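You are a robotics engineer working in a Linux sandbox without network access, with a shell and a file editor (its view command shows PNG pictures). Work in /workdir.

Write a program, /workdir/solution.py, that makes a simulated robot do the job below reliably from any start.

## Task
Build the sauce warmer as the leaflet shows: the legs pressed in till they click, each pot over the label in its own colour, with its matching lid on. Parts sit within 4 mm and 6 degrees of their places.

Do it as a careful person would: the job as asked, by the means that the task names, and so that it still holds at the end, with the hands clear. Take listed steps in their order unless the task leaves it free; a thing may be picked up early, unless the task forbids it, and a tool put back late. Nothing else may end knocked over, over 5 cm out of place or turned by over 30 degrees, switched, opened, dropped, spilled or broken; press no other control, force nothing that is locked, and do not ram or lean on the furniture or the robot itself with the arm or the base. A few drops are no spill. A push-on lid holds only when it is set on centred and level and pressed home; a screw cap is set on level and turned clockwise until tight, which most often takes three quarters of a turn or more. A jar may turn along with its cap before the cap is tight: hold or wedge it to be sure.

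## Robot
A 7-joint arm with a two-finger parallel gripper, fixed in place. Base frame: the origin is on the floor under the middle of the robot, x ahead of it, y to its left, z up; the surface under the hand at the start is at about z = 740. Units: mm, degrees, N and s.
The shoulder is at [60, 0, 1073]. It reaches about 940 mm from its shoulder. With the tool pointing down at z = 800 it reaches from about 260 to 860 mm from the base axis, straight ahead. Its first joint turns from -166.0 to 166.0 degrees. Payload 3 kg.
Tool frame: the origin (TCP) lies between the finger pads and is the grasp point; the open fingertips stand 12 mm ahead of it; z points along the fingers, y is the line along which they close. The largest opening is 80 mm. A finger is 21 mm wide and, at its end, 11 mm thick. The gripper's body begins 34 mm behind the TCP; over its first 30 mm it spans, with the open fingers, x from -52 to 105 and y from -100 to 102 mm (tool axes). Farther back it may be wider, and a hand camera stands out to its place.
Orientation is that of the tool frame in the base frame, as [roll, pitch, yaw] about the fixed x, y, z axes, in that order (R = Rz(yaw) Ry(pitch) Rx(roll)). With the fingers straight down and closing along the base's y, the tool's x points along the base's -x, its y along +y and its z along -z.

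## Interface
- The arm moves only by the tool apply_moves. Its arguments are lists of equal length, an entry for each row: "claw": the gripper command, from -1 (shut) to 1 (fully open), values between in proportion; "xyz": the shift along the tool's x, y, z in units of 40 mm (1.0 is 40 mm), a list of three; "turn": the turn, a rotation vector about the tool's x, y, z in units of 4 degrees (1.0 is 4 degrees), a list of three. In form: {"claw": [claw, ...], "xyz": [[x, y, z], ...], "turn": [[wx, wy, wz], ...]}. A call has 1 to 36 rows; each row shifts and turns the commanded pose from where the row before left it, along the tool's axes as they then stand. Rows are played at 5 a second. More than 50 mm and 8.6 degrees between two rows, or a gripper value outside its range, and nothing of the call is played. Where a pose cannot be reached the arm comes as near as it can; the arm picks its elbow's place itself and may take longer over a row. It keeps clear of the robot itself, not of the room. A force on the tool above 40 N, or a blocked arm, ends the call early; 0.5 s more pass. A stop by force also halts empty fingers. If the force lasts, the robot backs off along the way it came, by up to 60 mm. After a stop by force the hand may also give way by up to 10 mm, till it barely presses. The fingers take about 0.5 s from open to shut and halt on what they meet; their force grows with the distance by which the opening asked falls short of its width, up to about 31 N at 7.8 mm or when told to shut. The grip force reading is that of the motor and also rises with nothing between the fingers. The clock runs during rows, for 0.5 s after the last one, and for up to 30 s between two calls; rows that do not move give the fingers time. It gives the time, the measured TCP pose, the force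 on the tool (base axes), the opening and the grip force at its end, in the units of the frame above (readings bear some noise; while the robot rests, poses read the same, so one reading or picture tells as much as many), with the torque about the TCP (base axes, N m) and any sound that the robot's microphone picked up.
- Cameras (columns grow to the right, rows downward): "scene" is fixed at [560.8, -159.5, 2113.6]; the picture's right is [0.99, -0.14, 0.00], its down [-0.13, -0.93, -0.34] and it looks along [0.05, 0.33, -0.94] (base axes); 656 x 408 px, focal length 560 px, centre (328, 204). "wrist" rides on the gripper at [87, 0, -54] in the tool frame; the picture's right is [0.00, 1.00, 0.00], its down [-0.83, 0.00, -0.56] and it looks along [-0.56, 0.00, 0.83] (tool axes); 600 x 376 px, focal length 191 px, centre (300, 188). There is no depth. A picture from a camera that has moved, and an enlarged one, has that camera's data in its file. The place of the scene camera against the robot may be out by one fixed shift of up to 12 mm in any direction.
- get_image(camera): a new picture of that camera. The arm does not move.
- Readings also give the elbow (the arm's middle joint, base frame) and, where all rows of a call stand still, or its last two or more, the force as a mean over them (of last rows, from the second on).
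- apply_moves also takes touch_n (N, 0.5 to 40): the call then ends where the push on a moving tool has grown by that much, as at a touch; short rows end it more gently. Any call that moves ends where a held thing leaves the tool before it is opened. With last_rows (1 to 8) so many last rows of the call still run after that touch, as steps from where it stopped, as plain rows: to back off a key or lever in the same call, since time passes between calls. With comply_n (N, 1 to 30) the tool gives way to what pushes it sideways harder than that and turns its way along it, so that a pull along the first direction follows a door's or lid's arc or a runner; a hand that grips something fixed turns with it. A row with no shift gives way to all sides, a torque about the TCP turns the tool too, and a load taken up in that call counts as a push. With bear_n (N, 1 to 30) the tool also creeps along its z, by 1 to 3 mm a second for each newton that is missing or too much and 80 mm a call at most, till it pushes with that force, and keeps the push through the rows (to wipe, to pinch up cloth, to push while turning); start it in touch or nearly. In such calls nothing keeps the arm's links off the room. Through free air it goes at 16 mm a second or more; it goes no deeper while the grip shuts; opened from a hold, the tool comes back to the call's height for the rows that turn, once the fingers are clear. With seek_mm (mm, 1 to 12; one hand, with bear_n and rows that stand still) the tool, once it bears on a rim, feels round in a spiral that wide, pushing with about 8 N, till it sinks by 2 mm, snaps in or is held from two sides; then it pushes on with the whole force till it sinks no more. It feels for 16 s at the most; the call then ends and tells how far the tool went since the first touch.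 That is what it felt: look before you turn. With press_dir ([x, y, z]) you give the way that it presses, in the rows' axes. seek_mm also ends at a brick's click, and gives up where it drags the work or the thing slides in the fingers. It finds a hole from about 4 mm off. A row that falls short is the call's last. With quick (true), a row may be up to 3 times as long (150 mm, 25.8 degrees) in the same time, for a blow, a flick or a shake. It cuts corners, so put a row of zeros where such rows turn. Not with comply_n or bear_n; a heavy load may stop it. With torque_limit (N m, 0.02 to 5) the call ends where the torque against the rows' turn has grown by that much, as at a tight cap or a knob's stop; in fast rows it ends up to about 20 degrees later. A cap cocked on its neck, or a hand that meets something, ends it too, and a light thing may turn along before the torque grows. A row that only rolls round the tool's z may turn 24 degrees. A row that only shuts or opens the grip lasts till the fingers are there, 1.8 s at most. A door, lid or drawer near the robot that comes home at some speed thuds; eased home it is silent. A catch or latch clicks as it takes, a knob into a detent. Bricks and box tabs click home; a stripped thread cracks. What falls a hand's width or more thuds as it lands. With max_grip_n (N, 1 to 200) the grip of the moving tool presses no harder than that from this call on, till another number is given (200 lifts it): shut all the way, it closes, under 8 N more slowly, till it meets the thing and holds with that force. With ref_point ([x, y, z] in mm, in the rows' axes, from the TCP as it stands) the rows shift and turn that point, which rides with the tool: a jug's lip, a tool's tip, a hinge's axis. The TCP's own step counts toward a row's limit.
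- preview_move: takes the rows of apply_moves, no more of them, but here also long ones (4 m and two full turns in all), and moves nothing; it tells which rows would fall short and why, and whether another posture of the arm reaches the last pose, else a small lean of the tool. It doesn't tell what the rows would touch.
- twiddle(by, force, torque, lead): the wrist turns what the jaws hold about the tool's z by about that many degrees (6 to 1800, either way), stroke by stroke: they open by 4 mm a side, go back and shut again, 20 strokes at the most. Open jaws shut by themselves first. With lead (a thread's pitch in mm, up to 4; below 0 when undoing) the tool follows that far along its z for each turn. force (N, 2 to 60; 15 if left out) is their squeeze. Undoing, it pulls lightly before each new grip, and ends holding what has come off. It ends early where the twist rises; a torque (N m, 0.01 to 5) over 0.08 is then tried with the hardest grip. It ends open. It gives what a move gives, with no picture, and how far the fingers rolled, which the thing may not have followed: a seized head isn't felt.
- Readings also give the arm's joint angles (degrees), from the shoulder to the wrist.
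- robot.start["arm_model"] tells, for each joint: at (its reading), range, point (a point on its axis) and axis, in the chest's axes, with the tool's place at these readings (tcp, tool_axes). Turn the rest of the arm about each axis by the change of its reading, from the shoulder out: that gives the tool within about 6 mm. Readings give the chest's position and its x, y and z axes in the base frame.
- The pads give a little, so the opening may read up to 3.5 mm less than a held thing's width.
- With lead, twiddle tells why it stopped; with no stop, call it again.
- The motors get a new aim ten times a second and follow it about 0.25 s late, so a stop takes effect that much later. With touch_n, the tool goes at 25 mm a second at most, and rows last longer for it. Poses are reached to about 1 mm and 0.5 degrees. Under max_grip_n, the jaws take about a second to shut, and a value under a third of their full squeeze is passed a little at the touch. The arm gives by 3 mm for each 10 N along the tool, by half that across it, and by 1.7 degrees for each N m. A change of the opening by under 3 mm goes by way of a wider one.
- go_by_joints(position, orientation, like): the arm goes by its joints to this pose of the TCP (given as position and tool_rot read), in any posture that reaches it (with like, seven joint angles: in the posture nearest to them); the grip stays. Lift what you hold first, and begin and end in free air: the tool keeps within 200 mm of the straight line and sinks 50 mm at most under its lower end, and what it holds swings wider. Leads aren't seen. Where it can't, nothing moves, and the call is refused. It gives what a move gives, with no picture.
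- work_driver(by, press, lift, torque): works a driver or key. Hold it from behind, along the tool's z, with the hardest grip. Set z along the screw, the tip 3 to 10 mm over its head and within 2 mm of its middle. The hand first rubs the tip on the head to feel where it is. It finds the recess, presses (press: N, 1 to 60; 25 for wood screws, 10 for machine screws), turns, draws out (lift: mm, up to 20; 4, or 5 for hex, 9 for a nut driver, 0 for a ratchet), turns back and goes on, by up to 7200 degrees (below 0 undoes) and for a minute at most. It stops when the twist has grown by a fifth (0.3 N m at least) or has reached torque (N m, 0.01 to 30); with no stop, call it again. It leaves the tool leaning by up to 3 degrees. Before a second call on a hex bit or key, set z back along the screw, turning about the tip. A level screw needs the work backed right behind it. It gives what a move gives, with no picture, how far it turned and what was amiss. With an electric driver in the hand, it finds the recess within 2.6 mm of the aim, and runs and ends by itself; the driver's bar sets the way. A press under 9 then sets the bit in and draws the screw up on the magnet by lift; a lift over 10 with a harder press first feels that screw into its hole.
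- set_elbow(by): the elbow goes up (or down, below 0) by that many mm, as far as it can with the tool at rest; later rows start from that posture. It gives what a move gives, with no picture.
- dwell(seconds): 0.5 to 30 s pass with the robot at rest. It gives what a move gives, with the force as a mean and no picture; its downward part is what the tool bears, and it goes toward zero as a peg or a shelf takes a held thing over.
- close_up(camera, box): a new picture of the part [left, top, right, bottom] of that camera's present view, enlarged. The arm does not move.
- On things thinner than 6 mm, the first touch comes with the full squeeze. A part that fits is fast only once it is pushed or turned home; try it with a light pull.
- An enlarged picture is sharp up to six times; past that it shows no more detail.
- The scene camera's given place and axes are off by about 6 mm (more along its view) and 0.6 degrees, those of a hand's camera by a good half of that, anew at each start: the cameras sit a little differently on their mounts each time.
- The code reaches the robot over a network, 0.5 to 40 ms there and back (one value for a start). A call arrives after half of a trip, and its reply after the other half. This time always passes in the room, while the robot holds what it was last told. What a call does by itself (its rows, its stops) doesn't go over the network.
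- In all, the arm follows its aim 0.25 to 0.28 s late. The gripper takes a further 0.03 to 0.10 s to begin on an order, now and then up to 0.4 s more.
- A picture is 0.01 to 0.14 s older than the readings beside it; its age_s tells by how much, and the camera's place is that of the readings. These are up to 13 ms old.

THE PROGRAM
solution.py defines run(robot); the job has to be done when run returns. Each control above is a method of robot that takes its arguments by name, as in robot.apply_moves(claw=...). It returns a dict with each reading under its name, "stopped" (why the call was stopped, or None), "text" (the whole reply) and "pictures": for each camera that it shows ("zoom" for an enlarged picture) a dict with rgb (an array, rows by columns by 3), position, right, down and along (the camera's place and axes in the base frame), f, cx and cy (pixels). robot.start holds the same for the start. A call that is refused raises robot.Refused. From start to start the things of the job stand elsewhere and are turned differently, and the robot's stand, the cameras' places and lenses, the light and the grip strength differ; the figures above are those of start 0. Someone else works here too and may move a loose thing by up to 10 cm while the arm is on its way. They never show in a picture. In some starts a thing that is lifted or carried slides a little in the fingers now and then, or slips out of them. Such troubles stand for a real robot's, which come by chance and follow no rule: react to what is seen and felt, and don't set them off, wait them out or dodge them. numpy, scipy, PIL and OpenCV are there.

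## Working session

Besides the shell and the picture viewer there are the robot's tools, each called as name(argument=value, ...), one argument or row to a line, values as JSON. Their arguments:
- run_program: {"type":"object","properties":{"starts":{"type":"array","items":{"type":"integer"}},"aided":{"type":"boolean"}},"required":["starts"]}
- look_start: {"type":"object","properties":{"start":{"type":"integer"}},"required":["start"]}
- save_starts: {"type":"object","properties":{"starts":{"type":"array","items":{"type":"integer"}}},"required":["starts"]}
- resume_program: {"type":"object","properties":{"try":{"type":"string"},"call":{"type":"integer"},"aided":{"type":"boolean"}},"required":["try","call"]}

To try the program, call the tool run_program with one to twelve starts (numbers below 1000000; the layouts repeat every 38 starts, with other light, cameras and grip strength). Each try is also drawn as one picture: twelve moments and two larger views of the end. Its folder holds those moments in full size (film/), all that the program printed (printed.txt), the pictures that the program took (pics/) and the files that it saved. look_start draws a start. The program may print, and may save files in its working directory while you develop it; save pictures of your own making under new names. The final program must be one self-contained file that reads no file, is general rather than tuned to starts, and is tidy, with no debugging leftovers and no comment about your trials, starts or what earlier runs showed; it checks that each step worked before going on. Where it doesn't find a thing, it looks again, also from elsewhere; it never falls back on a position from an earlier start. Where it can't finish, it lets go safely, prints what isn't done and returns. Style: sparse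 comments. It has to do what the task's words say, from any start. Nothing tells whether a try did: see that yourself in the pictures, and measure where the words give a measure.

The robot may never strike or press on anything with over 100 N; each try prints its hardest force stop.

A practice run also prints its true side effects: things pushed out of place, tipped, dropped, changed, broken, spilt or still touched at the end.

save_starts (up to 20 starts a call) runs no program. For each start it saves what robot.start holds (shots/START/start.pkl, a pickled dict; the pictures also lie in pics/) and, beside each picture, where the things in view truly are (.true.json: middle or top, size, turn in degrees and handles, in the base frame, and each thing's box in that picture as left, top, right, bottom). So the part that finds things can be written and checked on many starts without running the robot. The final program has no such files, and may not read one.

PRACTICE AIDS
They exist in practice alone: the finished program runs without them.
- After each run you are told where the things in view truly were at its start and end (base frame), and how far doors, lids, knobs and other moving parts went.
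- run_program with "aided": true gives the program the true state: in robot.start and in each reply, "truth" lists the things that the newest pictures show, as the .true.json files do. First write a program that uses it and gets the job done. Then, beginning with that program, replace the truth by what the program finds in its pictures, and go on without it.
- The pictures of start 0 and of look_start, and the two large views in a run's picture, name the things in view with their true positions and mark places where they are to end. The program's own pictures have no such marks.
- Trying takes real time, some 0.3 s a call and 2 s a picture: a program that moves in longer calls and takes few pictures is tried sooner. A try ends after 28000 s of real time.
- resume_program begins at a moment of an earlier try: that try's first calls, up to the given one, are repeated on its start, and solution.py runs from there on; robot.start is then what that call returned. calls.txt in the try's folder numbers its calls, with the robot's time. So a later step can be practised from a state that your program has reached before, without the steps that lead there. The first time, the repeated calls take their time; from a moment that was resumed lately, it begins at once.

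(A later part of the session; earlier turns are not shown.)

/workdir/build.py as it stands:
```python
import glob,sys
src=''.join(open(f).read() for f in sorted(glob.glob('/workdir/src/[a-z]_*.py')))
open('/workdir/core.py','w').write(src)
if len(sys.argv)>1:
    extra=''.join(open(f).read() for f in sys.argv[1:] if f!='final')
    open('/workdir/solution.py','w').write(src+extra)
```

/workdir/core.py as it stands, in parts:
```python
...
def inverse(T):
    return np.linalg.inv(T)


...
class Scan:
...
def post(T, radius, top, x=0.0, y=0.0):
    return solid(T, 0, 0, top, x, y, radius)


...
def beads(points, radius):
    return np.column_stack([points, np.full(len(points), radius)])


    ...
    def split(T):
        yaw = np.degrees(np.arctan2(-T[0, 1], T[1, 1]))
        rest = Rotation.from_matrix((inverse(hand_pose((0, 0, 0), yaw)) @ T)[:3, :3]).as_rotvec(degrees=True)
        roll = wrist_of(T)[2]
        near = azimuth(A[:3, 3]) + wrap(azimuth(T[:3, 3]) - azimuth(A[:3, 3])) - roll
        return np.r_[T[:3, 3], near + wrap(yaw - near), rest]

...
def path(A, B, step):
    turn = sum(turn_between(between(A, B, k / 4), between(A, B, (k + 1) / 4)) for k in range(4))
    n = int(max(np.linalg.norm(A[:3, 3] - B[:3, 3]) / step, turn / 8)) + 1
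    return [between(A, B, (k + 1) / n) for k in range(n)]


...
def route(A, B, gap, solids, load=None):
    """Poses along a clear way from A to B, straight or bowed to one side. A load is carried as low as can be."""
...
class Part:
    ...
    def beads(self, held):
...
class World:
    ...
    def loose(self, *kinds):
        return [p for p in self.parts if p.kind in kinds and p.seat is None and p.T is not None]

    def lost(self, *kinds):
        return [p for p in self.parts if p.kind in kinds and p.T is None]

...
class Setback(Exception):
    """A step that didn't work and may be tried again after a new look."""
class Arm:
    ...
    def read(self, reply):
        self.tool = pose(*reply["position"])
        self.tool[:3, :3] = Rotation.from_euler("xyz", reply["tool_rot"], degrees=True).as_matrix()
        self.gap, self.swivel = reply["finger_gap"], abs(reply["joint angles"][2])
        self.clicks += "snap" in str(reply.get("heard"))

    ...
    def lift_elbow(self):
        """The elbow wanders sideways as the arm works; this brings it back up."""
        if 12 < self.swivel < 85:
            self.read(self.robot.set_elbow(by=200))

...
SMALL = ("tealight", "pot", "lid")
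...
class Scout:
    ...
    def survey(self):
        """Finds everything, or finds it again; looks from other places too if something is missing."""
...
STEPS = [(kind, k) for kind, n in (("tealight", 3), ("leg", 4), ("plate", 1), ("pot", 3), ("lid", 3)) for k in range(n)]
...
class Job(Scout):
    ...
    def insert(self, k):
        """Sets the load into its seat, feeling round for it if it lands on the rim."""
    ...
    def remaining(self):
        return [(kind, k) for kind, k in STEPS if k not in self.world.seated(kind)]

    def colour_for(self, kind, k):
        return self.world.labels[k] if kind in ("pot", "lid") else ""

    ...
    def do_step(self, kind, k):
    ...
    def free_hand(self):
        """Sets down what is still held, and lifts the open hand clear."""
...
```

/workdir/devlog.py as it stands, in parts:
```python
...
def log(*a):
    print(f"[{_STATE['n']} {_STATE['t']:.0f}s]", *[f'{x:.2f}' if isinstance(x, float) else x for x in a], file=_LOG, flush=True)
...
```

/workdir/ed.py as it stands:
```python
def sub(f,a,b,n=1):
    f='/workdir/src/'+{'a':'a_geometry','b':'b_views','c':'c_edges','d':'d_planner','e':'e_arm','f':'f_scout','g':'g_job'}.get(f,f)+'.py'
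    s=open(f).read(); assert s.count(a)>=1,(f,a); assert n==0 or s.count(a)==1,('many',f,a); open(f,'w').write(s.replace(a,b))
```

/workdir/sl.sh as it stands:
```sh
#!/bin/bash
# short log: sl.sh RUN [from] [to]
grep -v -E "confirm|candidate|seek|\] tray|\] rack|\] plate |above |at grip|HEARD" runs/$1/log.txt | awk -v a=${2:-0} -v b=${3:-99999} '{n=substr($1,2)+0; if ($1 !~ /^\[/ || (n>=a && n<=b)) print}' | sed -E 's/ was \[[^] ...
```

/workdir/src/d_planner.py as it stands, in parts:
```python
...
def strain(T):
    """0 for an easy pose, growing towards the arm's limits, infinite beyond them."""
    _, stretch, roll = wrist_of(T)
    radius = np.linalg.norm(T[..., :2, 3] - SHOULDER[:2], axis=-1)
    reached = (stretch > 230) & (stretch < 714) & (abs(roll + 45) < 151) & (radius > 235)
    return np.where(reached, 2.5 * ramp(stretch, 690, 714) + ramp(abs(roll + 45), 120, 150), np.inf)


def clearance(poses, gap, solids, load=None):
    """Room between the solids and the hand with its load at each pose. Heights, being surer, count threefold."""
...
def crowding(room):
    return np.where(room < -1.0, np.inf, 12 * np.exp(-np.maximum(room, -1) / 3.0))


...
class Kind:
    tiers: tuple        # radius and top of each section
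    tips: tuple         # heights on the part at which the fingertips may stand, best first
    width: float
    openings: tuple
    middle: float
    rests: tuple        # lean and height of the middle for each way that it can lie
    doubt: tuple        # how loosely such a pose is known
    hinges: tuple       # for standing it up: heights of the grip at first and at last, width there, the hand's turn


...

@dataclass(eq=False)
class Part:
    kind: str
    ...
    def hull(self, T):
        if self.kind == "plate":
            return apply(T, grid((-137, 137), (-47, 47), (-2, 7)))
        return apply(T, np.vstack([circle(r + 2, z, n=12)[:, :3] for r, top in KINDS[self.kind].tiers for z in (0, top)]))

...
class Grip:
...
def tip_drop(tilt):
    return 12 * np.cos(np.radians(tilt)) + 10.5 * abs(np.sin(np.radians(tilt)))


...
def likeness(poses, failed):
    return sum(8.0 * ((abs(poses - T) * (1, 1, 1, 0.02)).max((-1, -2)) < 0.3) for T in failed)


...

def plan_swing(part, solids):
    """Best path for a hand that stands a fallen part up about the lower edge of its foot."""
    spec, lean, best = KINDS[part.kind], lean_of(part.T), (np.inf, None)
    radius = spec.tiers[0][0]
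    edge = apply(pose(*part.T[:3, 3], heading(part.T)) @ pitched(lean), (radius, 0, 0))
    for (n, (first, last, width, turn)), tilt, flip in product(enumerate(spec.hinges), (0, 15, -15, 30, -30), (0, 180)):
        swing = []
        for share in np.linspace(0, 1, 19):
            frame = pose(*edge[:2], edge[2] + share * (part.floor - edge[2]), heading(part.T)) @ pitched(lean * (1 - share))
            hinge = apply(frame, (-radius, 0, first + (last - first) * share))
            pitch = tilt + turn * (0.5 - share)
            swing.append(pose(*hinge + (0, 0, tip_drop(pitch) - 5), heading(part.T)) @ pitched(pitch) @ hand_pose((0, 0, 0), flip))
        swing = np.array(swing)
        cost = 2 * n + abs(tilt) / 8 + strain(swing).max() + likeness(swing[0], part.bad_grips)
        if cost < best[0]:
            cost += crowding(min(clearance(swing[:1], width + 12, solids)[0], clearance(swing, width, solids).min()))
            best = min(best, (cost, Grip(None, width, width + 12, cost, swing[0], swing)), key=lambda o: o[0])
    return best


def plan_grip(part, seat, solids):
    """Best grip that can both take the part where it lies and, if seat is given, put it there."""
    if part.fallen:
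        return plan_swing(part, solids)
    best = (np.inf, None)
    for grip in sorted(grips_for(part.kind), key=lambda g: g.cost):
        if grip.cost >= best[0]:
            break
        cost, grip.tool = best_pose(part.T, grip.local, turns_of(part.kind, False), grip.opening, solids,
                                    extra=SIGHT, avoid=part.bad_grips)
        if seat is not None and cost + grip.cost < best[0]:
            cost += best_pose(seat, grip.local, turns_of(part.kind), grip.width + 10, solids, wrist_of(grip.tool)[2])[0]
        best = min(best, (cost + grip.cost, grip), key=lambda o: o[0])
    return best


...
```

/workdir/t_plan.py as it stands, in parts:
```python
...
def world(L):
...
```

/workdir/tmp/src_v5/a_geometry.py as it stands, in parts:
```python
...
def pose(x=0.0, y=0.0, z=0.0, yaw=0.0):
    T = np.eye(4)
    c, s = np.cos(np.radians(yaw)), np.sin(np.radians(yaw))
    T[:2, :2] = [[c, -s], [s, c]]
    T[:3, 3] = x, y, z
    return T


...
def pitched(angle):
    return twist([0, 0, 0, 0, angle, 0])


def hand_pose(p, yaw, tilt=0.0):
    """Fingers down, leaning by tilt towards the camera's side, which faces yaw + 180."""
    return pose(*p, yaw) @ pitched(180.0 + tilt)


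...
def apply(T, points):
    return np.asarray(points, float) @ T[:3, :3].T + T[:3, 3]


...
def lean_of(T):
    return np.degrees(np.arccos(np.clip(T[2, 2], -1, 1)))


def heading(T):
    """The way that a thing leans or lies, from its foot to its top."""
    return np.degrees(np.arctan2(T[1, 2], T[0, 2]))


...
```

run_program(
  starts=[68,69,70,71,74,94],
  aided=true,
)

```text
start 68: the program ran to its end; ended at 1257 s after 763 calls; force stops 0; side effects: none; picture: runs/033_start68/film.png
truly, at the start (base frame, mm): slate base middle [404.0, 444.0, 751.0], turned 145.0 degrees; warmer plate middle [155.0, 707.0, 758.0], turned 33.0 degrees; tealight middle [738.0, 294.0, 752.0], turned -42.0 degrees; red sauce pot middle [774.0, 237.0, 769.0], turned 132.0 degrees; red pot lid middle [709.0, 163.0, 759.0], turned -148.0 degrees; tealight middle [540.0, 507.0, 748.0], turned 167.0 degrees; black sauce pot middle [602.0, 453.0, 765.0], turned -106.0 degrees; black pot lid middle [544.0, 127.0, 759.0], turned 105.0 degrees; tealight middle [374.0, 284.0, 748.0], turned -112.0 degrees; pink sauce pot middle [625.0, 89.0, 769.0], turned 135.0 degrees; pink pot lid middle [732.0, 71.0, 755.0], turned -51.0 degrees; warmer leg middle [140.0, 566.0, 800.0], turned 123.0 degrees; warmer leg middle [190.0, 599.0, 800.0], turned 123.0 degrees; warmer leg middle [240.0, 631.0, 800.0], turned 123.0 degrees; warmer leg middle [290.0, 664.0, 800.0], turned 123.0 degrees; green pot tray middle [643.0, 212.0, 747.0], turned -45.0 degrees
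truly, at the end (base frame, mm): slate base middle [404.0, 444.0, 751.0], turned 145.0 degrees; warmer plate middle [399.0, 437.0, 842.0], turned -35.0 degrees; tealight middle [331.0, 484.0, 764.0], turned 36.0 degrees; red sauce pot middle [467.0, 390.0, 832.0], turned 154.0 degrees; tealight middle [398.0, 437.0, 764.0], turned 172.0 degrees; black sauce pot middle [399.0, 437.0, 832.0], turned -91.0 degrees; black pot lid middle [544.0, 127.0, 759.0], turned 105.0 degrees; pink sauce pot middle [320.0, 322.0, 765.0], turned -22.0 degrees; warmer leg middle [482.0, 338.0, 800.0], turned 81.0 degrees; warmer leg middle [520.0, 394.0, 800.0], turned 85.0 degrees; warmer leg middle [316.0, 535.0, 800.0], turned 115.0 degrees; warmer leg middle [278.0, 479.0, 800.0], turned 119.0 degrees; green leg tray middle [174.0, 678.0, 753.0], turned -57.0 degrees; warmer leaflet middle [653.0, 648.0, 873.0], turned -42.0 degrees
Setback: dropped on purpose
Setback: dropped on purpose
Setback: the pink pot isn't where it was
Setback: no pink pot was found
Setback: no pink pot was found
Setback: no pink pot was found
Setback: no pink pot was found
Setback: no pink pot was found
Setback: no pink pot was found
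Setback: a move ended early (the pose wasn't reached)
Not done: pink pot 3, red lid 1, black lid 2, pink lid 3

start 69: the program ran to its end; ended at 1081 s after 670 calls; force stops 0; side effects: none; picture: runs/033_start69/film.png
truly, at the start (base frame, mm): slate base middle [452.0, 488.0, 751.0], turned 123.0 degrees; warmer plate middle [197.0, 738.0, 758.0], turned 40.0 degrees; tealight middle [629.0, 189.0, 752.0], turned 39.0 degrees; red sauce pot middle [842.0, 383.0, 765.0], turned 40.0 degrees; red pot lid middle [742.0, 325.0, 759.0], turned 135.0 degrees; tealight middle [590.0, 268.0, 752.0], turned 111.0 degrees; black sauce pot middle [773.0, 226.0, 769.0], turned -179.0 degrees; black pot lid middle [388.0, 344.0, 755.0], turned -97.0 degrees; tealight middle [436.0, 266.0, 748.0], turned -10.0 degrees; pink sauce pot middle [699.0, 39.0, 765.0], turned -128.0 degrees; pink pot lid middle [672.0, 255.0, 759.0], turned 135.0 degrees; warmer leg middle [199.0, 596.0, 800.0], turned 130.0 degrees; warmer leg middle [245.0, 634.0, 800.0], turned 130.0 degrees; warmer leg middle [291.0, 673.0, 800.0], turned 130.0 degrees; warmer leg middle [337.0, 711.0, 800.0], turned 130.0 degrees; green leg tray middle [220.0, 711.0, 753.0], turned -50.0 degrees
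truly, at the end (base frame, mm): slate base middle [452.0, 488.0, 751.0], turned 123.0 degrees; warmer plate middle [445.0, 484.0, 842.0], turned -57.0 degrees; tealight middle [445.0, 482.0, 764.0], turned 73.0 degrees; red sauce pot middle [490.0, 414.0, 832.0], turned 58.0 degrees; red pot lid middle [742.0, 325.0, 759.0], turned 135.0 degrees; tealight middle [399.0, 552.0, 764.0], turned 144.0 degrees; black sauce pot middle [1028.0, 486.0, 767.0], turned -116.0 degrees; black pot lid middle [388.0, 344.0, 755.0], turned -97.0 degrees; pink sauce pot middle [699.0, 39.0, 765.0], turned -128.0 degrees; pink pot lid middle [672.0, 255.0, 759.0], turned 135.0 degrees; warmer leg middle [483.0, 361.0, 800.0], turned 98.0 degrees; warmer leg middle [406.0, 606.0, 800.0], turned 117.0 degrees; warmer leg middle [349.0, 569.0, 800.0], turned 123.0 degrees; warmer leaflet middle [648.0, 723.0, 873.0], turned -45.0 degrees; green leg tray middle [220.0, 711.0, 753.0], turned -50.0 degrees; green pot tray middle [679.0, 247.0, 747.0], turned -45.0 degrees
Setback: dropped on purpose
Setback: the tealight isn't where it was
Setback: dropped on purpose
Setback: no black pot was found
Setback: no black pot was found
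Setback: no black pot was found
Setback: no black pot was found
Setback: no black pot was found
Setback: no black pot was found
Setback: no black pot was found
Not done: black pot 2, pink pot 3, red lid 1, black lid 2, pink lid 3

start 70: the program ran to its end; ended at 706 s after 474 calls; force stops 0; side effects: none; picture: runs/033_start70/film.png
truly, at the start (base frame, mm): slate base middle [391.0, 434.0, 751.0], turned -137.0 degrees; warmer plate middle [213.0, 650.0, 758.0], turned 46.0 degrees; tealight middle [614.0, 112.0, 752.0], turned -132.0 degrees; red sauce pot middle [863.0, 289.0, 765.0], turned 3.0 degrees; red pot lid middle [610.0, 412.0, 755.0], turned -161.0 degrees; tealight middle [734.0, 290.0, 752.0], turned 54.0 degrees; black sauce pot middle [652.0, 173.0, 769.0], turned -147.0 degrees; black pot lid middle [449.0, 282.0, 755.0], turned -28.0 degrees; tealight middle [456.0, 183.0, 748.0], turned 103.0 degrees; pink sauce pot middle [673.0, -35.0, 765.0], turned 4.0 degrees; pink pot lid middle [750.0, 28.0, 755.0], turned -147.0 degrees; warmer leg middle [229.0, 509.0, 800.0], turned 136.0 degrees; warmer leg middle [271.0, 552.0, 800.0], turned 136.0 degrees; warmer leg middle [313.0, 595.0, 800.0], turned 136.0 degrees; warmer leg middle [355.0, 637.0, 800.0], turned 136.0 degrees
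truly, at the end (base frame, mm): slate base middle [391.0, 434.0, 751.0], turned -137.0 degrees; warmer plate middle [397.0, 428.0, 842.0], turned 42.0 degrees; red sauce pot middle [458.0, 485.0, 832.0], turned 30.0 degrees; red pot lid middle [457.0, 484.0, 865.0], turned -149.0 degrees; black sauce pot middle [396.0, 428.0, 832.0], turned 174.0 degrees; black pot lid middle [396.0, 428.0, 865.0], turned -10.0 degrees; pink sauce pot middle [336.0, 373.0, 832.0], turned 62.0 degrees; pink pot lid middle [335.0, 373.0, 865.0], turned -145.0 degrees; warmer leg middle [465.0, 537.0, 800.0], turned 118.0 degrees; warmer leg middle [511.0, 486.0, 800.0], turned 137.0 degrees; warmer leg middle [282.0, 369.0, 800.0], turned 127.0 degrees; warmer leg middle [328.0, 319.0, 800.0], turned 142.0 degrees; green leg tray middle [238.0, 626.0, 753.0], turned -44.0 degrees; warmer leaflet middle [634.0, 649.0, 873.0], turned -50.0 degrees; green pot tray middle [679.0, 177.0, 747.0], turned -45.0 degrees
Setback: dropped on purpose
Setback: dropped on purpose
Setback: dropped on purpose
Done.

start 71: the program ran to its end; ended at 1207 s after 726 calls; force stops 0; side effects: none; picture: runs/033_start71/film.png
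truly, at the start (base frame, mm): slate base middle [502.0, 391.0, 751.0], turned 142.0 degrees; warmer plate middle [206.0, 584.0, 758.0], turned 44.0 degrees; tealight middle [742.0, -45.0, 748.0], turned -1.0 degrees; red sauce pot middle [779.0, 89.0, 769.0], turned -75.0 degrees; red pot lid middle [742.0, 184.0, 759.0], turned 135.0 degrees; tealight middle [393.0, 306.0, 748.0], turned -145.0 degrees; black sauce pot middle [901.0, 159.0, 765.0], turned 17.0 degrees; black pot lid middle [547.0, 83.0, 759.0], turned -39.0 degrees; tealight middle [501.0, 200.0, 748.0], turned -157.0 degrees; pink sauce pot middle [696.0, 30.0, 769.0], turned 140.0 degrees; pink pot lid middle [610.0, 150.0, 759.0], turned -105.0 degrees; warmer leg middle [217.0, 443.0, 800.0], turned 134.0 degrees; warmer leg middle [260.0, 484.0, 800.0], turned 134.0 degrees; warmer leg middle [304.0, 525.0, 800.0], turned 134.0 degrees; warmer leg middle [347.0, 567.0, 800.0], turned 134.0 degrees; green leg tray middle [230.0, 559.0, 753.0], turned -46.0 degrees
truly, at the end (base frame, mm): slate base middle [502.0, 391.0, 751.0], turned 142.0 degrees; warmer plate middle [497.0, 385.0, 842.0], turned -38.0 degrees; tealight middle [496.0, 384.0, 764.0], turned 45.0 degrees; red sauce pot middle [617.0, 247.0, 773.0], turned 166.0 degrees; red pot lid middle [742.0, 184.0, 759.0], turned 135.0 degrees; tealight middle [562.0, 334.0, 764.0], turned -153.0 degrees; black sauce pot middle [901.0, 159.0, 765.0], turned 17.0 degrees; black pot lid middle [547.0, 83.0, 759.0], turned -39.0 degrees; tealight middle [433.0, 436.0, 764.0], turned -71.0 degrees; pink sauce pot middle [696.0, 30.0, 769.0], turned 140.0 degrees; pink pot lid middle [610.0, 150.0, 759.0], turned -105.0 degrees;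 warmer leg middle [615.0, 335.0, 800.0], turned 92.0 degrees; warmer leg middle [573.0, 281.0, 800.0], turned 97.0 degrees; warmer leg middle [420.0, 488.0, 800.0], turned 122.0 degrees; warmer leaflet middle [631.0, 555.0, 873.0], turned -45.0 degrees; green pot tray middle [679.0, 106.0, 747.0], turned -45.0 degrees
Setback: dropped on purpose
Setback: the tealight isn't where it was
Setback: there is no room to grip the tealight
Setback: dropped on purpose
Setback: no red pot was found
Setback: no red pot was found
Setback: no red pot was found
Setback: no red pot was found
Setback: no red pot was found
Setback: no red pot was found
Not done: red pot 1, black pot 2, pink pot 3, red lid 1, black lid 2, pink lid 3

start 74: the program ran to its end; ended at 1509 s after 895 calls; force stops 0; side effects: none; picture: runs/033_start74/film.png
truly, at the start (base frame, mm): slate base middle [410.0, 391.0, 751.0], turned 140.0 degrees; warmer plate middle [121.0, 598.0, 758.0], turned 37.0 degrees; tealight middle [275.0, 221.0, 748.0], turned -90.0 degrees; red sauce pot middle [694.0, 161.0, 769.0], turned -13.0 degrees; red pot lid middle [761.0, 43.0, 755.0], turned 150.0 degrees; tealight middle [722.0, 275.0, 748.0], turned 143.0 degrees; black sauce pot middle [611.0, 250.0, 769.0], turned -48.0 degrees; black pot lid middle [647.0, 79.0, 759.0], turned 33.0 degrees; tealight middle [824.0, 187.0, 748.0], turned 16.0 degrees; pink sauce pot middle [428.0, 103.0, 769.0], turned -101.0 degrees; pink pot lid middle [542.0, -14.0, 759.0], turned -58.0 degrees; warmer leg middle [115.0, 456.0, 800.0], turned 127.0 degrees; warmer leg middle [163.0, 492.0, 800.0], turned 127.0 degrees; warmer leg middle [211.0, 528.0, 800.0], turned 127.0 degrees; warmer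 leg middle [259.0, 564.0, 800.0], turned 127.0 degrees; green leg tray middle [142.0, 570.0, 753.0], turned -53.0 degrees
truly, at the end (base frame, mm): slate base middle [410.0, 391.0, 751.0], turned 140.0 degrees; warmer plate middle [405.0, 384.0, 842.0], turned -40.0 degrees; red sauce pot middle [469.0, 332.0, 832.0], turned 12.0 degrees; red pot lid middle [761.0, 43.0, 755.0], turned 150.0 degrees; tealight middle [341.0, 438.0, 764.0], turned -113.0 degrees; black sauce pot middle [427.0, 526.0, 767.0], turned 166.0 degrees; black pot lid middle [647.0, 79.0, 759.0], turned 33.0 degrees; tealight middle [405.0, 384.0, 764.0], turned 52.0 degrees; pink pot lid middle [542.0, -14.0, 759.0], turned -58.0 degrees; warmer leg middle [522.0, 331.0, 800.0], turned 80.0 degrees; warmer leg middle [331.0, 490.0, 800.0], turned 110.0 degrees; warmer leg middle [288.0, 437.0, 800.0], turned 116.0 degrees; warmer leaflet middle [538.0, 596.0, 873.0], turned -45.0 degrees; green leg tray middle [142.0, 570.0, 753.0], turned -53.0 degrees; green pot tray middle [584.0, 113.0, 747.0], turned -50.0 degrees
Setback: dropped on purpose
Setback: dropped on purpose
Setback: there is no room to grip the black pot
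Setback: no black pot was found
Setback: there is no room to grip the black pot
Setback: no black pot was found
Setback: there is no room to grip the black pot
Setback: no black pot was found
Setback: there is no room to grip the black pot
Setback: no black pot was found
Not done: black pot 2, pink pot 3, red lid 1, black lid 2, pink lid 3

start 94: the program ran to its end; ended at 864 s after 574 calls; force stops 0; side effects: none; picture: runs/033_start94/film.png
truly, at the start (base frame, mm): slate base middle [476.0, 465.0, 751.0], turned -40.0 degrees; warmer plate middle [162.0, 734.0, 758.0], turned 47.0 degrees; tealight middle [337.0, 350.0, 748.0], turned 66.0 degrees; red sauce pot middle [725.0, 223.0, 769.0], turned 153.0 degrees; red pot lid middle [828.0, 364.0, 755.0], turned -92.0 degrees; tealight middle [837.0, 172.0, 748.0], turned -173.0 degrees; black sauce pot middle [802.0, 266.0, 769.0], turned 135.0 degrees; black pot lid middle [435.0, 307.0, 755.0], turned 164.0 degrees; tealight middle [559.0, 540.0, 748.0], turned -136.0 degrees; pink sauce pot middle [735.0, 86.0, 765.0], turned -60.0 degrees; pink pot lid middle [631.0, 260.0, 759.0], turned 56.0 degrees; warmer leg middle [180.0, 593.0, 800.0], turned 137.0 degrees; warmer leg middle [222.0, 637.0, 800.0], turned 137.0 degrees; warmer leg middle [263.0, 681.0, 800.0], turned 137.0 degrees; warmer leg middle [304.0, 724.0, 800.0], turned 137.0 degrees; green leg tray middle [188.0, 710.0, 753.0], turned -43.0 degrees
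truly, at the end (base frame, mm): slate base middle [466.0, 447.0, 751.0], turned -48.0 degrees; warmer plate middle [473.0, 452.0, 842.0], turned -48.0 degrees; red sauce pot middle [418.0, 514.0, 832.0], turned -76.0 degrees; red pot lid middle [417.0, 514.0, 865.0], turned 13.0 degrees; black sauce pot middle [472.0, 452.0, 832.0], turned 162.0 degrees; black pot lid middle [472.0, 452.0, 865.0], turned 171.0 degrees; pink sauce pot middle [526.0, 391.0, 832.0], turned -23.0 degrees; pink pot lid middle [527.0, 392.0, 865.0], turned 74.0 degrees; warmer leg middle [365.0, 523.0, 800.0], turned 112.0 degrees; warmer leg middle [416.0, 568.0, 800.0], turned 112.0 degrees; warmer leg middle [581.0, 383.0, 800.0], turned 97.0 degrees; warmer leaflet middle [622.0, 709.0, 873.0], turned -37.0 degrees; green pot tray middle [679.0, 247.0, 747.0], turned -45.0 degrees; green leg tray middle [188.0, 710.0, 753.0], turned -43.0 degrees
Setback: dropped on purpose
Setback: dropped on purpose
Setback: the red pot isn't where it was
Setback: no red pot was found
Setback: dropped on purpose
Done.
```

```bash
cd /workdir && f(){ n=$(grep -m1 -E "LAID.* pot" runs/$1/log.txt | sed -E 's/^\[([0-9]+).*/\1/'); echo "== $1"; ./sl.sh $1 $((n-3)) $((n+$2)) | grep -v -E "\] (legs|warmer) " ; }; f 033_start68 130; f 033_start69 70; f 033_start71 70
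```

```text
== 033_start68
[248 354s] TRUTH pink sauce pot [320.0, 322.0, 765.0] yaw -22.00 tilt 180 tcp [339.1 417.5 900.3]
[250 358s] LAID pink pot [323.31 458.69 845. ]
[250 358s] SETBACK dropped on purpose
[266 381s] grip pink pot 2.69 tilt -0.00 [334.21 1.23] 76
[269 387s] pin pink pot 0.40 [318.69 322.03 740. ] [-0.41 -0.61] 0.00
[269 387s] SETBACK the pink pot isn't where it was
[285 409s] suspect pink pot 0.91 [316.99 320.23] 742.00
[292 422s] hunt pink pot 0.28 [319.53 321.32 759.2 ] 16.66 108.37
[292 422s] suspect pink pot 0.41 [258.31 330.65] 845.00
[299 435s] hunt pink pot 0.23 [264.11 334.21 751.39] 103.12 -135.48
[299 435s] suspect pink pot 0.39 [412.49 390.5 ] 742.00
[305 450s] hunt pink pot 0.25 [415.25 389.21 765.08] 90.07 -126.08
[312 466s] hunt pink pot 0.22 [328.43 484.89 821.59] 16.77 43.74
[323 487s] suspect pink pot 0.35 [510.99 361.74] 762.00
[331 502s] hunt pink pot 0.19 [331.95 480.58 816.98] 98.08 74.58
[331 502s] SETBACK no pink pot was found
[350 530s] suspect pink pot 0.92 [316.29 320.34] 742.00
[359 544s] hunt pink pot 0.24 [317.79 322.04 759.02] 91.97 -61.24
[359 544s] suspect pink pot 0.42 [258.2 330.99] 845.00
[368 560s] hunt pink pot 0.18 [262.36 333.58 744.65] 95.21 -135.35
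[368 560s] suspect pink pot 0.39 [414.7 390.32] 742.00
[375 576s] hunt pink pot 0.28 [414.77 388.44 766.22] 90.62 -124.67
== 033_start69
[291 412s] TRUTH black sauce pot [788.0, 428.0, 767.0] yaw 138.00 tilt 82 tcp [506.4 437.5 895.2]
[292 414s] TRUTH black sauce pot [1028.0, 486.0, 767.0] yaw -116.00 tilt 82 tcp [504.6 438.6 954.4]
[293 415s] LAID black pot [553.66 440.02 845. ]
[293 415s] SETBACK dropped on purpose
[311 440s] suspect black pot 0.67 [1026.99 482.13] 762.00
[311 440s] hunt black pot 0.00 [1026.99 482.13 765. ] 0.00 0.00
[311 440s] suspect black pot 0.65 [517.47 374.34] 742.00
[317 451s] hunt black pot 0.31 [520.46 387.4 758.07] 106.12 -141.64
[317 451s] suspect black pot 0.54 [451.85 433.38] 742.00
[324 466s] hunt black pot 0.23 [471.98 442.31 767.2 ] 68.74 -40.25
[332 482s] hunt black pot 0.22 [457.3 488.49 832. ] 71.13 -170.86
[343 504s] suspect black pot 0.63 [1059.38 491.05] 742.00
[343 504s] hunt black pot 0.00 [1059.38 491.05 765. ] 0.00 0.00
[343 504s] suspect black pot 0.52 [415.31 357.42] 845.00
[351 519s] hunt black pot 0.26 [421.02 372.03 750.55] 80.79 32.62
[351 519s] suspect black pot 0.49 [405.95 502.09] 742.00
[359 534s] hunt black pot 0.27 [393.24 503.76 768.51] 73.07 32.85
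== 033_start71
[300 424s] TRUTH red sauce pot [617.0, 247.0, 773.0] yaw 166.00 tilt 162 tcp [612.9 274.1 904.5]
[302 427s] LAID red pot [584.86 309.61 845. ]
[302 427s] SETBACK dropped on purpose
[320 452s] suspect red pot 0.71 [619.17 239.54] 742.00
[326 464s] hunt red pot 0.37 [617.88 246.24 765.39] 97.91 -156.88
[326 464s] suspect red pot 0.44 [549.1 153.81] 845.00
[333 478s] hunt red pot 0.27 [553.89 151.9 855.73] 98.22 -37.65
[333 478s] suspect red pot 0.35 [619.09 181.87] 845.00
[340 493s] hunt red pot 0.25 [620.58 184.32 758.83] 98.67 135.03
[346 507s] hunt red pot 0.23 [560.89 335.55 815.84] 4.94 60.77
[357 528s] suspect red pot 0.35 [403.79 408.38] 762.00
[365 543s] hunt red pot 0.22 [560.51 308.34 843.5 ] 85.58 141.21
[365 543s] SETBACK no red pot was found
```

```bash
cd /workdir && f(){ n=$(grep -m1 -E "LAID.* pot" runs/$1/log.txt | sed -E 's/^\[([0-9]+).*/\1/'); echo "== $1"; ./sl.sh $1 $((n-3)) $((n+$2)) | grep -v -E "\] (legs|warmer) " ; }; f 033_start74 100; f 033_start94 170; f 033_start70 60
```

```text
== 033_start74
[256 349s] TRUTH black sauce pot [433.0, 530.0, 767.0] yaw -167.00 tilt 82 tcp [486.3 363. 895.6]
[257 351s] TRUTH black sauce pot [427.0, 526.0, 767.0] yaw 166.00 tilt 82 tcp [485.8 360.6 954.8]
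[258 353s] LAID black pot [447.62 394.51 845. ]
[258 353s] SETBACK dropped on purpose
[275 376s] suspect black pot 0.73 [428.75 529.05] 742.00
[282 388s] hunt black pot 0.58 [427.4 526.58 767.11] 81.69 125.08
[282 388s] suspect black pot 0.71 [443.95 293.01] 762.00
[290 404s] hunt black pot 0.27 [456.15 291.11 802.95] 98.21 -130.09
[290 404s] suspect black pot 0.63 [411.91 336.12] 742.00
[296 416s] hunt black pot 0.25 [417.63 333.53 766.71] 92.15 -130.02
[302 430s] hunt black pot 0.22 [398.9 382.92 821.45] 99.56 36.99
[302 430s] SETBACK there is no room to grip the black pot
[319 454s] suspect black pot 0.60 [351.73 389. ] 742.00
[325 466s] hunt black pot 0.23 [352.23 388.43 778.8 ] 89.93 -130.53
[325 466s] suspect black pot 0.59 [302.84 411.11] 762.00
[333 482s] hunt black pot 0.15 [306.59 424.6 772.9 ] 93.28 111.42
[333 482s] suspect black pot 0.47 [347.75 336.62] 845.00
[341 496s] hunt black pot 0.30 [338.79 330.39 889.49] 74.54 50.11
[348 511s] hunt black pot 0.22 [399.38 380.33 822.55] 104.52 48.24
== 033_start94
[248 349s] TRUTH red sauce pot [544.0, 420.0, 862.0] yaw 42.00 tilt 61 tcp [550.5 396.7 955.9]
[249 351s] LAID red pot [529.03 435.7 845. ]
[249 351s] SETBACK dropped on purpose
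[267 375s] suspect red pot 0.65 [538.7 424.01] 845.00
[275 389s] hunt red pot 0.69 [544. 420.36 862.52] 61.12 -65.74
[275 389s] grip red pot 0.00 tilt -30.00 [529.67 -85.35] 70
[282 402s] hinge [ 0.64 -0.13 1.88] gap 57.50
[283 406s] swung [529. 455.3 898.2] gap 57.60
[285 410s] TRUTH red sauce pot [547.0, 415.0, 858.0] yaw 55.00 tilt 47 tcp [527.4 453.9 967. ]
[285 410s] grip red pot 2.69 tilt -0.00 [566.47 -0.2 ] 76
[287 413s] pin red pot 0.20 [530.93 463. 845. ] [1.93 7.7 ] 114.35
[287 413s] SETBACK the red pot isn't where it was
[304 435s] suspect red pot 0.58 [534.71 413.11] 845.00
[310 446s] hunt red pot 0.41 [547.96 416.56 863.76] 62.40 -62.50
[310 446s] suspect red pot 0.42 [579.22 393.27] 742.00
[314 457s] TRUTH slate base [471.0, 457.0, 751.0] yaw -44.00 tilt 0 tcp [582. 394.2 866.1]
[314 457s] TRUTH warmer plate [476.0, 463.0, 842.0] yaw -44.00 tilt 0 tcp [582. 394.2 866.1]
[314 457s] TRUTH tealight [418.0, 520.0, 764.0] yaw -178.00 tilt 0 tcp [582. 394.2 866.1]
[314 457s] TRUTH tealight [536.0, 407.0, 764.0] yaw -147.00 tilt 0 tcp [582. 394.2 866.1]
[314 457s] TRUTH tealight [477.0, 462.0, 764.0] yaw -140.00 tilt 0 tcp [582. 394.2 866.1]
[314 457s] TRUTH warmer leg [411.0, 574.0, 800.0] yaw 116.00 tilt 0 tcp [582. 394.2 866.1]
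[314 457s] TRUTH warmer leg [542.0, 352.0, 800.0] yaw 96.00 tilt 0 tcp [582. 394.2 866.1]
[316 460s] TRUTH slate base [466.0, 447.0, 751.0] yaw -48.00 tilt 0 tcp [580.1 393.2 895.2]
[316 460s] TRUTH warmer plate [472.0, 452.0, 842.0] yaw -48.00 tilt 0 tcp [580.1 393.2 895.2]
[316 460s] TRUTH tealight [418.0, 514.0, 764.0] yaw 178.00 tilt 0 tcp [580.1 393.2 895.2]
[316 460s] TRUTH red sauce pot [533.0, 335.0, 876.0] yaw 41.00 tilt 90 tcp [580.1 393.2 895.2]
[316 460s] TRUTH tealight [528.0, 393.0, 764.0] yaw -151.00 tilt 0 tcp [580.1 393.2 895.2]
[316 460s] TRUTH tealight [473.0, 453.0, 764.0] yaw -144.00 tilt 0 tcp [580.1 393.2 895.2]
[316 460s] TRUTH warmer leg [365.0, 523.0, 800.0] yaw 112.00 tilt 0 tcp [580.1 393.2 895.2]
[316 460s] TRUTH warmer leg [416.0, 568.0, 800.0] yaw 112.00 tilt 0 tcp [580.1 393.2 895.2]
[316 460s] TRUTH warmer leg [530.0, 338.0, 800.0] yaw 91.00 tilt 0 tcp [580.1 393.2 895.2]
[316 460s] TRUTH warmer leg [581.0, 383.0, 800.0] yaw 97.00 tilt 0 tcp [580.1 393.2 895.2]
[317 460s] hunt red pot 0.38 [574.1 375.79 783.3 ] 73.28 38.22
[317 460s] suspect red pot 0.39 [537.41 462.2 ] 742.00
[318 464s] TRUTH red sauce pot [533.0, 335.0, 876.0] yaw 42.00 tilt 91 tcp [580.2 393.2 895.3]
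[319 469s] TRUTH red sauce pot [570.0, 173.0, 771.0] yaw -115.00 tilt 82 tcp [538.8 462. 864.8]
[319 469s] TRUTH pink pot lid [649.0, 251.0, 759.0] yaw 57.00 tilt 0 tcp [538.8 462. 864.8]
[324 475s] hunt red pot 0.14 [529.74 448.27 804.53] 75.74 42.39
[331 490s] hunt red pot 0.25 [414.45 515.32 822.08] 17.68 27.96
[343 512s] suspect pink lid 0.50 [634.62 260.47] 742.00
[350 525s] hunt pink lid 0.71 [648.87 251.34 759.65] 2.79 -160.99
[350 525s] suspect red pot 0.39 [579.07 457.47] 762.00
[357 540s] hunt red pot 0.23 [571.86 447.07 802.2 ] 95.55 17.72
[357 540s] suspect red pot 0.30 [436.8 476.44] 742.00
[364 553s] hunt red pot 0.26 [414.46 514.24 824.14] 19.54 20.29
[364 553s] SETBACK no red pot was found
[384 582s] base 0.55
[398 602s] suspect red pot 0.89 [574.05 171.7 ] 742.00
[407 620s] hunt red pot 0.63 [570.59 173.33 770.97] 81.90 154.93
[407 620s] grip red pot 0.08 tilt -30.00 [396.99 64.73] 70
[413 634s] hinge [0.43 1.13 0.89] gap 57.90
[414 639s] swung [615.3 152.8 797.3] gap 57.90
[416 642s] TRUTH red sauce pot [620.0, 151.0, 769.0] yaw -117.00 tilt 0 tcp [615. 154.1 866.5]
[416 642s] grip red pot 2.69 tilt -0.00 [493.01 0.29] 76
[419 645s] pin red pot 0.96 [620.72 150.97 744. ] [ 5.42 -1.83] -24.90
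[419 645s] grip red pot 2.69 tilt -0.00 [497.7 -0.03] 76
== 033_start70
[249 353s] TRUTH black sauce pot [402.0, 428.0, 858.0] yaw 156.00 tilt 47 tcp [417.9 412.4 963.5]
[250 354s] LAID black pot [372.08 418.69 845. ]
[250 354s] SETBACK dropped on purpose
[267 377s] suspect black pot 0.67 [389.97 415.24] 845.00
[273 388s] hunt black pot 0.33 [394. 421.97 867.56] 70.50 12.78
[273 388s] suspect black pot 0.66 [492.31 457.57] 762.00
[280 402s] hunt black pot 0.27 [474.05 465.31 800.15] 78.78 -9.38
[280 402s] suspect black pot 0.63 [301.45 341.59] 742.00
[281 408s] TRUTH black sauce pot [396.0, 428.0, 832.0] yaw 175.00 tilt 0 tcp [302. 341.6 899.4]
[286 414s] hunt black pot 0.29 [292.45 340.27 792.65] 71.98 42.88
[293 429s] hunt black pot 0.65 [395.89 428.68 831.88] 0.97 -141.18
[293 429s] grip black pot 4.82 tilt 14.03 [507.48 13.23] 76
[295 436s] pin black pot 0.82 [396.39 428.9 806.89] [ 0.18 -0.04] -137.17
[298 440s] pin black pot 0.78 [396.42 428.96 806.89] [0.03 0.05] -137.17
[303 445s] hold black pot 0.91 [-1.03 0.17 0.49] [-0. 0.7 0. ]
[308 453s] set black pot True [ 0.01 -0.39 -0.13] False
```

```bash
cd /workdir
cat > x_slip.py <<'EOF'


# lets go of parts at a random moment of a carry, to practise the recovery
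_bring=Job.bring
def _bring2(j,target,height):
    p=j.load; a=j.arm
    if not hasattr(j,'rng'): j.rng=np.random.default_rng(int(abs(j.world.base[0,3])*1000)); j.dropped=[]
    if p.kind not in DROPS or p in j.dropped or j.subject is not p or j.rng.uniform()>DROPS[p.kind]: return _bring(j,target,height)
    j.dropped.append(p)
    def travel(goal,rest=2):
        solids=np.vstack([j.world.solids(p)]+[post(q.T,75,q.solids()[-1][6]) for q in j.world.loose(*SMALL) if q is not p])
        a.lift_elbow(); R=route(a.aim,goal,a.gap,solids,p.beads(j.held))
        P=[T for A,B in zip([a.aim]+R,R) if not np.allclose(A,B) for T in path(A,B,35)]
        n=int(j.rng.integers(0,len(P))); P=(P+[P[-1]]*3)[:n+3]
        S=[inverse(A)@B for A,B in zip([a.aim]+P,P)]; op=(j.grip.width+8)/40-1
        rep=a.robot.apply_moves(claw=[-1]*n+[op]*3,xyz=[(s[:3,3]/40).tolist() for s in S],turn=[(Rotation.from_matrix(s[:3,:3]).as_rotvec(degrees=True)/4).tolist() for s in S])
        a.read(rep); a.aim=a.tool.copy() if rep['stopped'] else P[-1]; a.claw=op
        log('DROP',p.name,n,'of',len(R),P[n][:3,3]); raise Setback('dropped on purpose')
    j.travel=travel
    try: return _bring(j,target,height)
    finally: del j.travel
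Job.bring=_bring2
def _build(self):
    fails=0; last=None
    for _ in range(40):
        try:
            self.survey()
            while self.remaining(): self.do_step(*self.remaining()[0])
            return True
        except Setback as setback:
            log("SETBACK", setback); step=self.remaining()[0] if self.remaining() else None
            fails=fails+1 if step==last else 1; last=step
            self.free_hand()
            part, self.subject = self.subject, None
            if part is not None and part.seat is None: part.T, part.misses = None, part.misses + 1
            if fails>=5:
                log('GIVEUP',step); print('gave up',step)
                if step[0] in('leg','plate'): return False
                for s in [step]+[('lid',step[1])]*(step[0]=='pot'):
                    STEPS.remove(s); L=[q for q in self.world.lost(s[0]) if q.colour==self.colour_for(*s)]
                    if L: self.world.parts.remove(L[0])
    return False
Job.build=_build
DROPS={'tealight':.7,'pot':1,'lid':.8}
EOF
cat > t_drop.py <<'EOF'
import re,glob,sys
for d in sorted(glob.glob(f'runs/{sys.argv[1]}*')):
    L=open(d+'/log.txt').read().splitlines(); print(d[5:])
    at=[i for i,l in enumerate(L) if '] DROP' in l]
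    for i,j in zip(at,at[1:]+[len(L)]):
        name=re.search(r'DROP (.*?) \d',L[i])[1]; kind=name.split()[-1]; col=name.split()[0] if ' ' in name else ''
        j=min([j]+[k for k in range(i,j) if f'] set {name} ' in L[k] or 'GIVEUP' in L[k]]); seg=L[i-2:j+1]
        T=[re.search(r'(\[[\d., -]+\]) yaw \S+ tilt (\d+)',l) for l in seg if 'TRUTH' in l and col in l and kind in l and ('lid' in l)==(kind=='lid')]
        S=[l.split('SETBACK ')[1][:22] for l in seg if 'SETBACK' in l][1:]
        print('  ',re.sub(r' +',' ',L[i].split('] ',1)[1])[5:],L[i].split()[0],'->',' '.join(f"{t[1].replace('.0','')}/{t[2]}" for t in T[:3]),S,'GIVEUP' if 'GIVEUP' in seg[-1] else '')
EOF
python3 build.py devlog.py x_slip.py
```

```text
(no output)
```

```bash
cd /workdir && python3 - <<'EOF'
from ed import sub
import re
s=open('src/d_planner.py').read()
a=s.index('    hinges: tuple'); b=s.index('@dataclass(eq=False)\nclass Part')
s=s[:a]+'''    girths: tuple       # heights at which it can be gripped when it has fallen, and its width there


KINDS = {
    "tealight": Kind(((18.5, 16),), (8.5, 10.6), 36.4, (52, 45), 8, ((30, 16), (90, 18.5)), (4, 4, 4, 6, 6, 0), ((8, 36.4),)),
    "leg": Kind(((6, 104),), (66,), 11.3, (28,), 52, ((90, 6), (85, 10), (95, 10), (80, 15), (100, 15)), (0.7, 3, 5, 2, 1, 0),
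                ((88, 12), (76, 12))),
    "plate": Kind((), (-10,), 29.8, (44,), 2.5, (), (5, 5, 6, 4, 3, 3), ()),
    "pot": Kind(((29, 50),), (39.5,), 56.0, (76, 68), 25, ((20, 31), (54, 16), (82, 27), (165, 31)), (4, 4, 4, 6, 6, 0),
                ((40, 57), (18, 49))),
    "lid": Kind(((27, 12), (8, 30)), (14.5,), 14.7, (34,), 15, ((25, 20), (136, 15), (170, 16)), (4, 4, 4, 6, 6, 0), ((8.5, 53),)),
}


'''+s[b:]
a=s.index('def plan_swing'); b=s.index('def plan_grip')
s=s[:a]+'''def plan_swing(leg, solids):
    """Best path for a hand that stands a fallen leg up about the lower edge of its foot."""
    lean, way, best = lean_of(leg.T), heading(leg.T), (np.inf, None)
    edge = apply(pose(*leg.T[:3, 3], way) @ pitched(lean), (6, 0, 0))
    for (n, (height, width)), tilt, flip in product(enumerate(KINDS["leg"].girths), (0, 15, -15, 30, -30), (0, 180)):
        swing = []
        for share in np.linspace(0, 1, 19):
            frame = pose(*edge[:2], edge[2] + share * (leg.floor - edge[2]), way) @ pitched(lean * (1 - share))
            hinge = apply(frame, (-6, 0, height - 4 * share))
            swing.append(pose(*hinge + (0, 0, tip_drop(tilt) - 5), way) @ pitched(tilt) @ hand_pose((0, 0, 0), flip))
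        swing = np.array(swing)
        cost = 2 * n + abs(tilt) / 8 + strain(swing).max() + likeness(swing[0], leg.bad_grips)
        if cost < best[0]:
            cost += crowding(min(clearance(swing[:1], width + 12, solids)[0], clearance(swing, width, solids).min()))
            best = min(best, (cost, Grip(None, width, width + 12, cost, swing[0], swing)), key=lambda o: o[0])
    return best


def plan_side_grip(part, solids):
    """Best grip across a fallen part, leaning so that the hand can turn the part as far upright as may be."""
    lean, best = lean_of(part.T), (np.inf, None)
    ways = heading(part.T) + (np.arange(0, 360, 30) if lean > 172 else np.zeros(1))
    for (height, width), way, tilt, flip in product(KINDS[part.kind].girths, ways, range(-30, 46, 15), (0, 180)):
        tool = pose(*apply(part.T, (0, 0, height)), way) @ pitched(tilt) @ hand_pose((0, 0, 0), flip)
        under_palm = -apply(inverse(tool), part.hull(part.T))[:, 2].min() - 34
        back = max(under_palm, (part.floor + 2 + tip_drop(tilt) - tool[2, 3]) / -tool[2, 2], 0)
        tool = tool @ pose(z=-back)
        cost = max(lean - tilt - (48 if flip else 25), 0) / 20 + abs(tilt) / 60 + back / 6
        cost += strain(tool) + likeness(tool, part.bad_grips)
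        for opening in (width + 16, width + 9) if back < 9 and cost < best[0] else ():
            total = cost + (opening < width + 10) + crowding(clearance(tool[None], opening, solids)[0])
            best = min(best, (total, Grip(None, width, opening, total, tool)), key=lambda o: o[0])
    return best


def plan_upturn(part, held, gap, spot, solids):
    """The hand's pose that sets a fallen part on the spot as nearly upright as there is room for."""
    tilt, lean = np.degrees(np.arcsin(held_tool_x)), 0
    return None


'''+s[b:]
open('src/d_planner.py','w').write(s)
EOF
python3 - <<'EOF'
import sys; sys.path.insert(0,'/workdir')
import numpy as np
exec(open('/workdir/src/a_geometry.py').read())
T=hand_pose((0,0,0),0,20); print(T.round(2)); print(np.degrees(np.arcsin(T[2,0])))
EOF
```

```text
[[-0.94  0.   -0.34  0.  ]
 [ 0.    1.    0.    0.  ]
 [ 0.34  0.   -0.94  0.  ]
 [ 0.    0.    0.    1.  ]]
19.999999999999996
```

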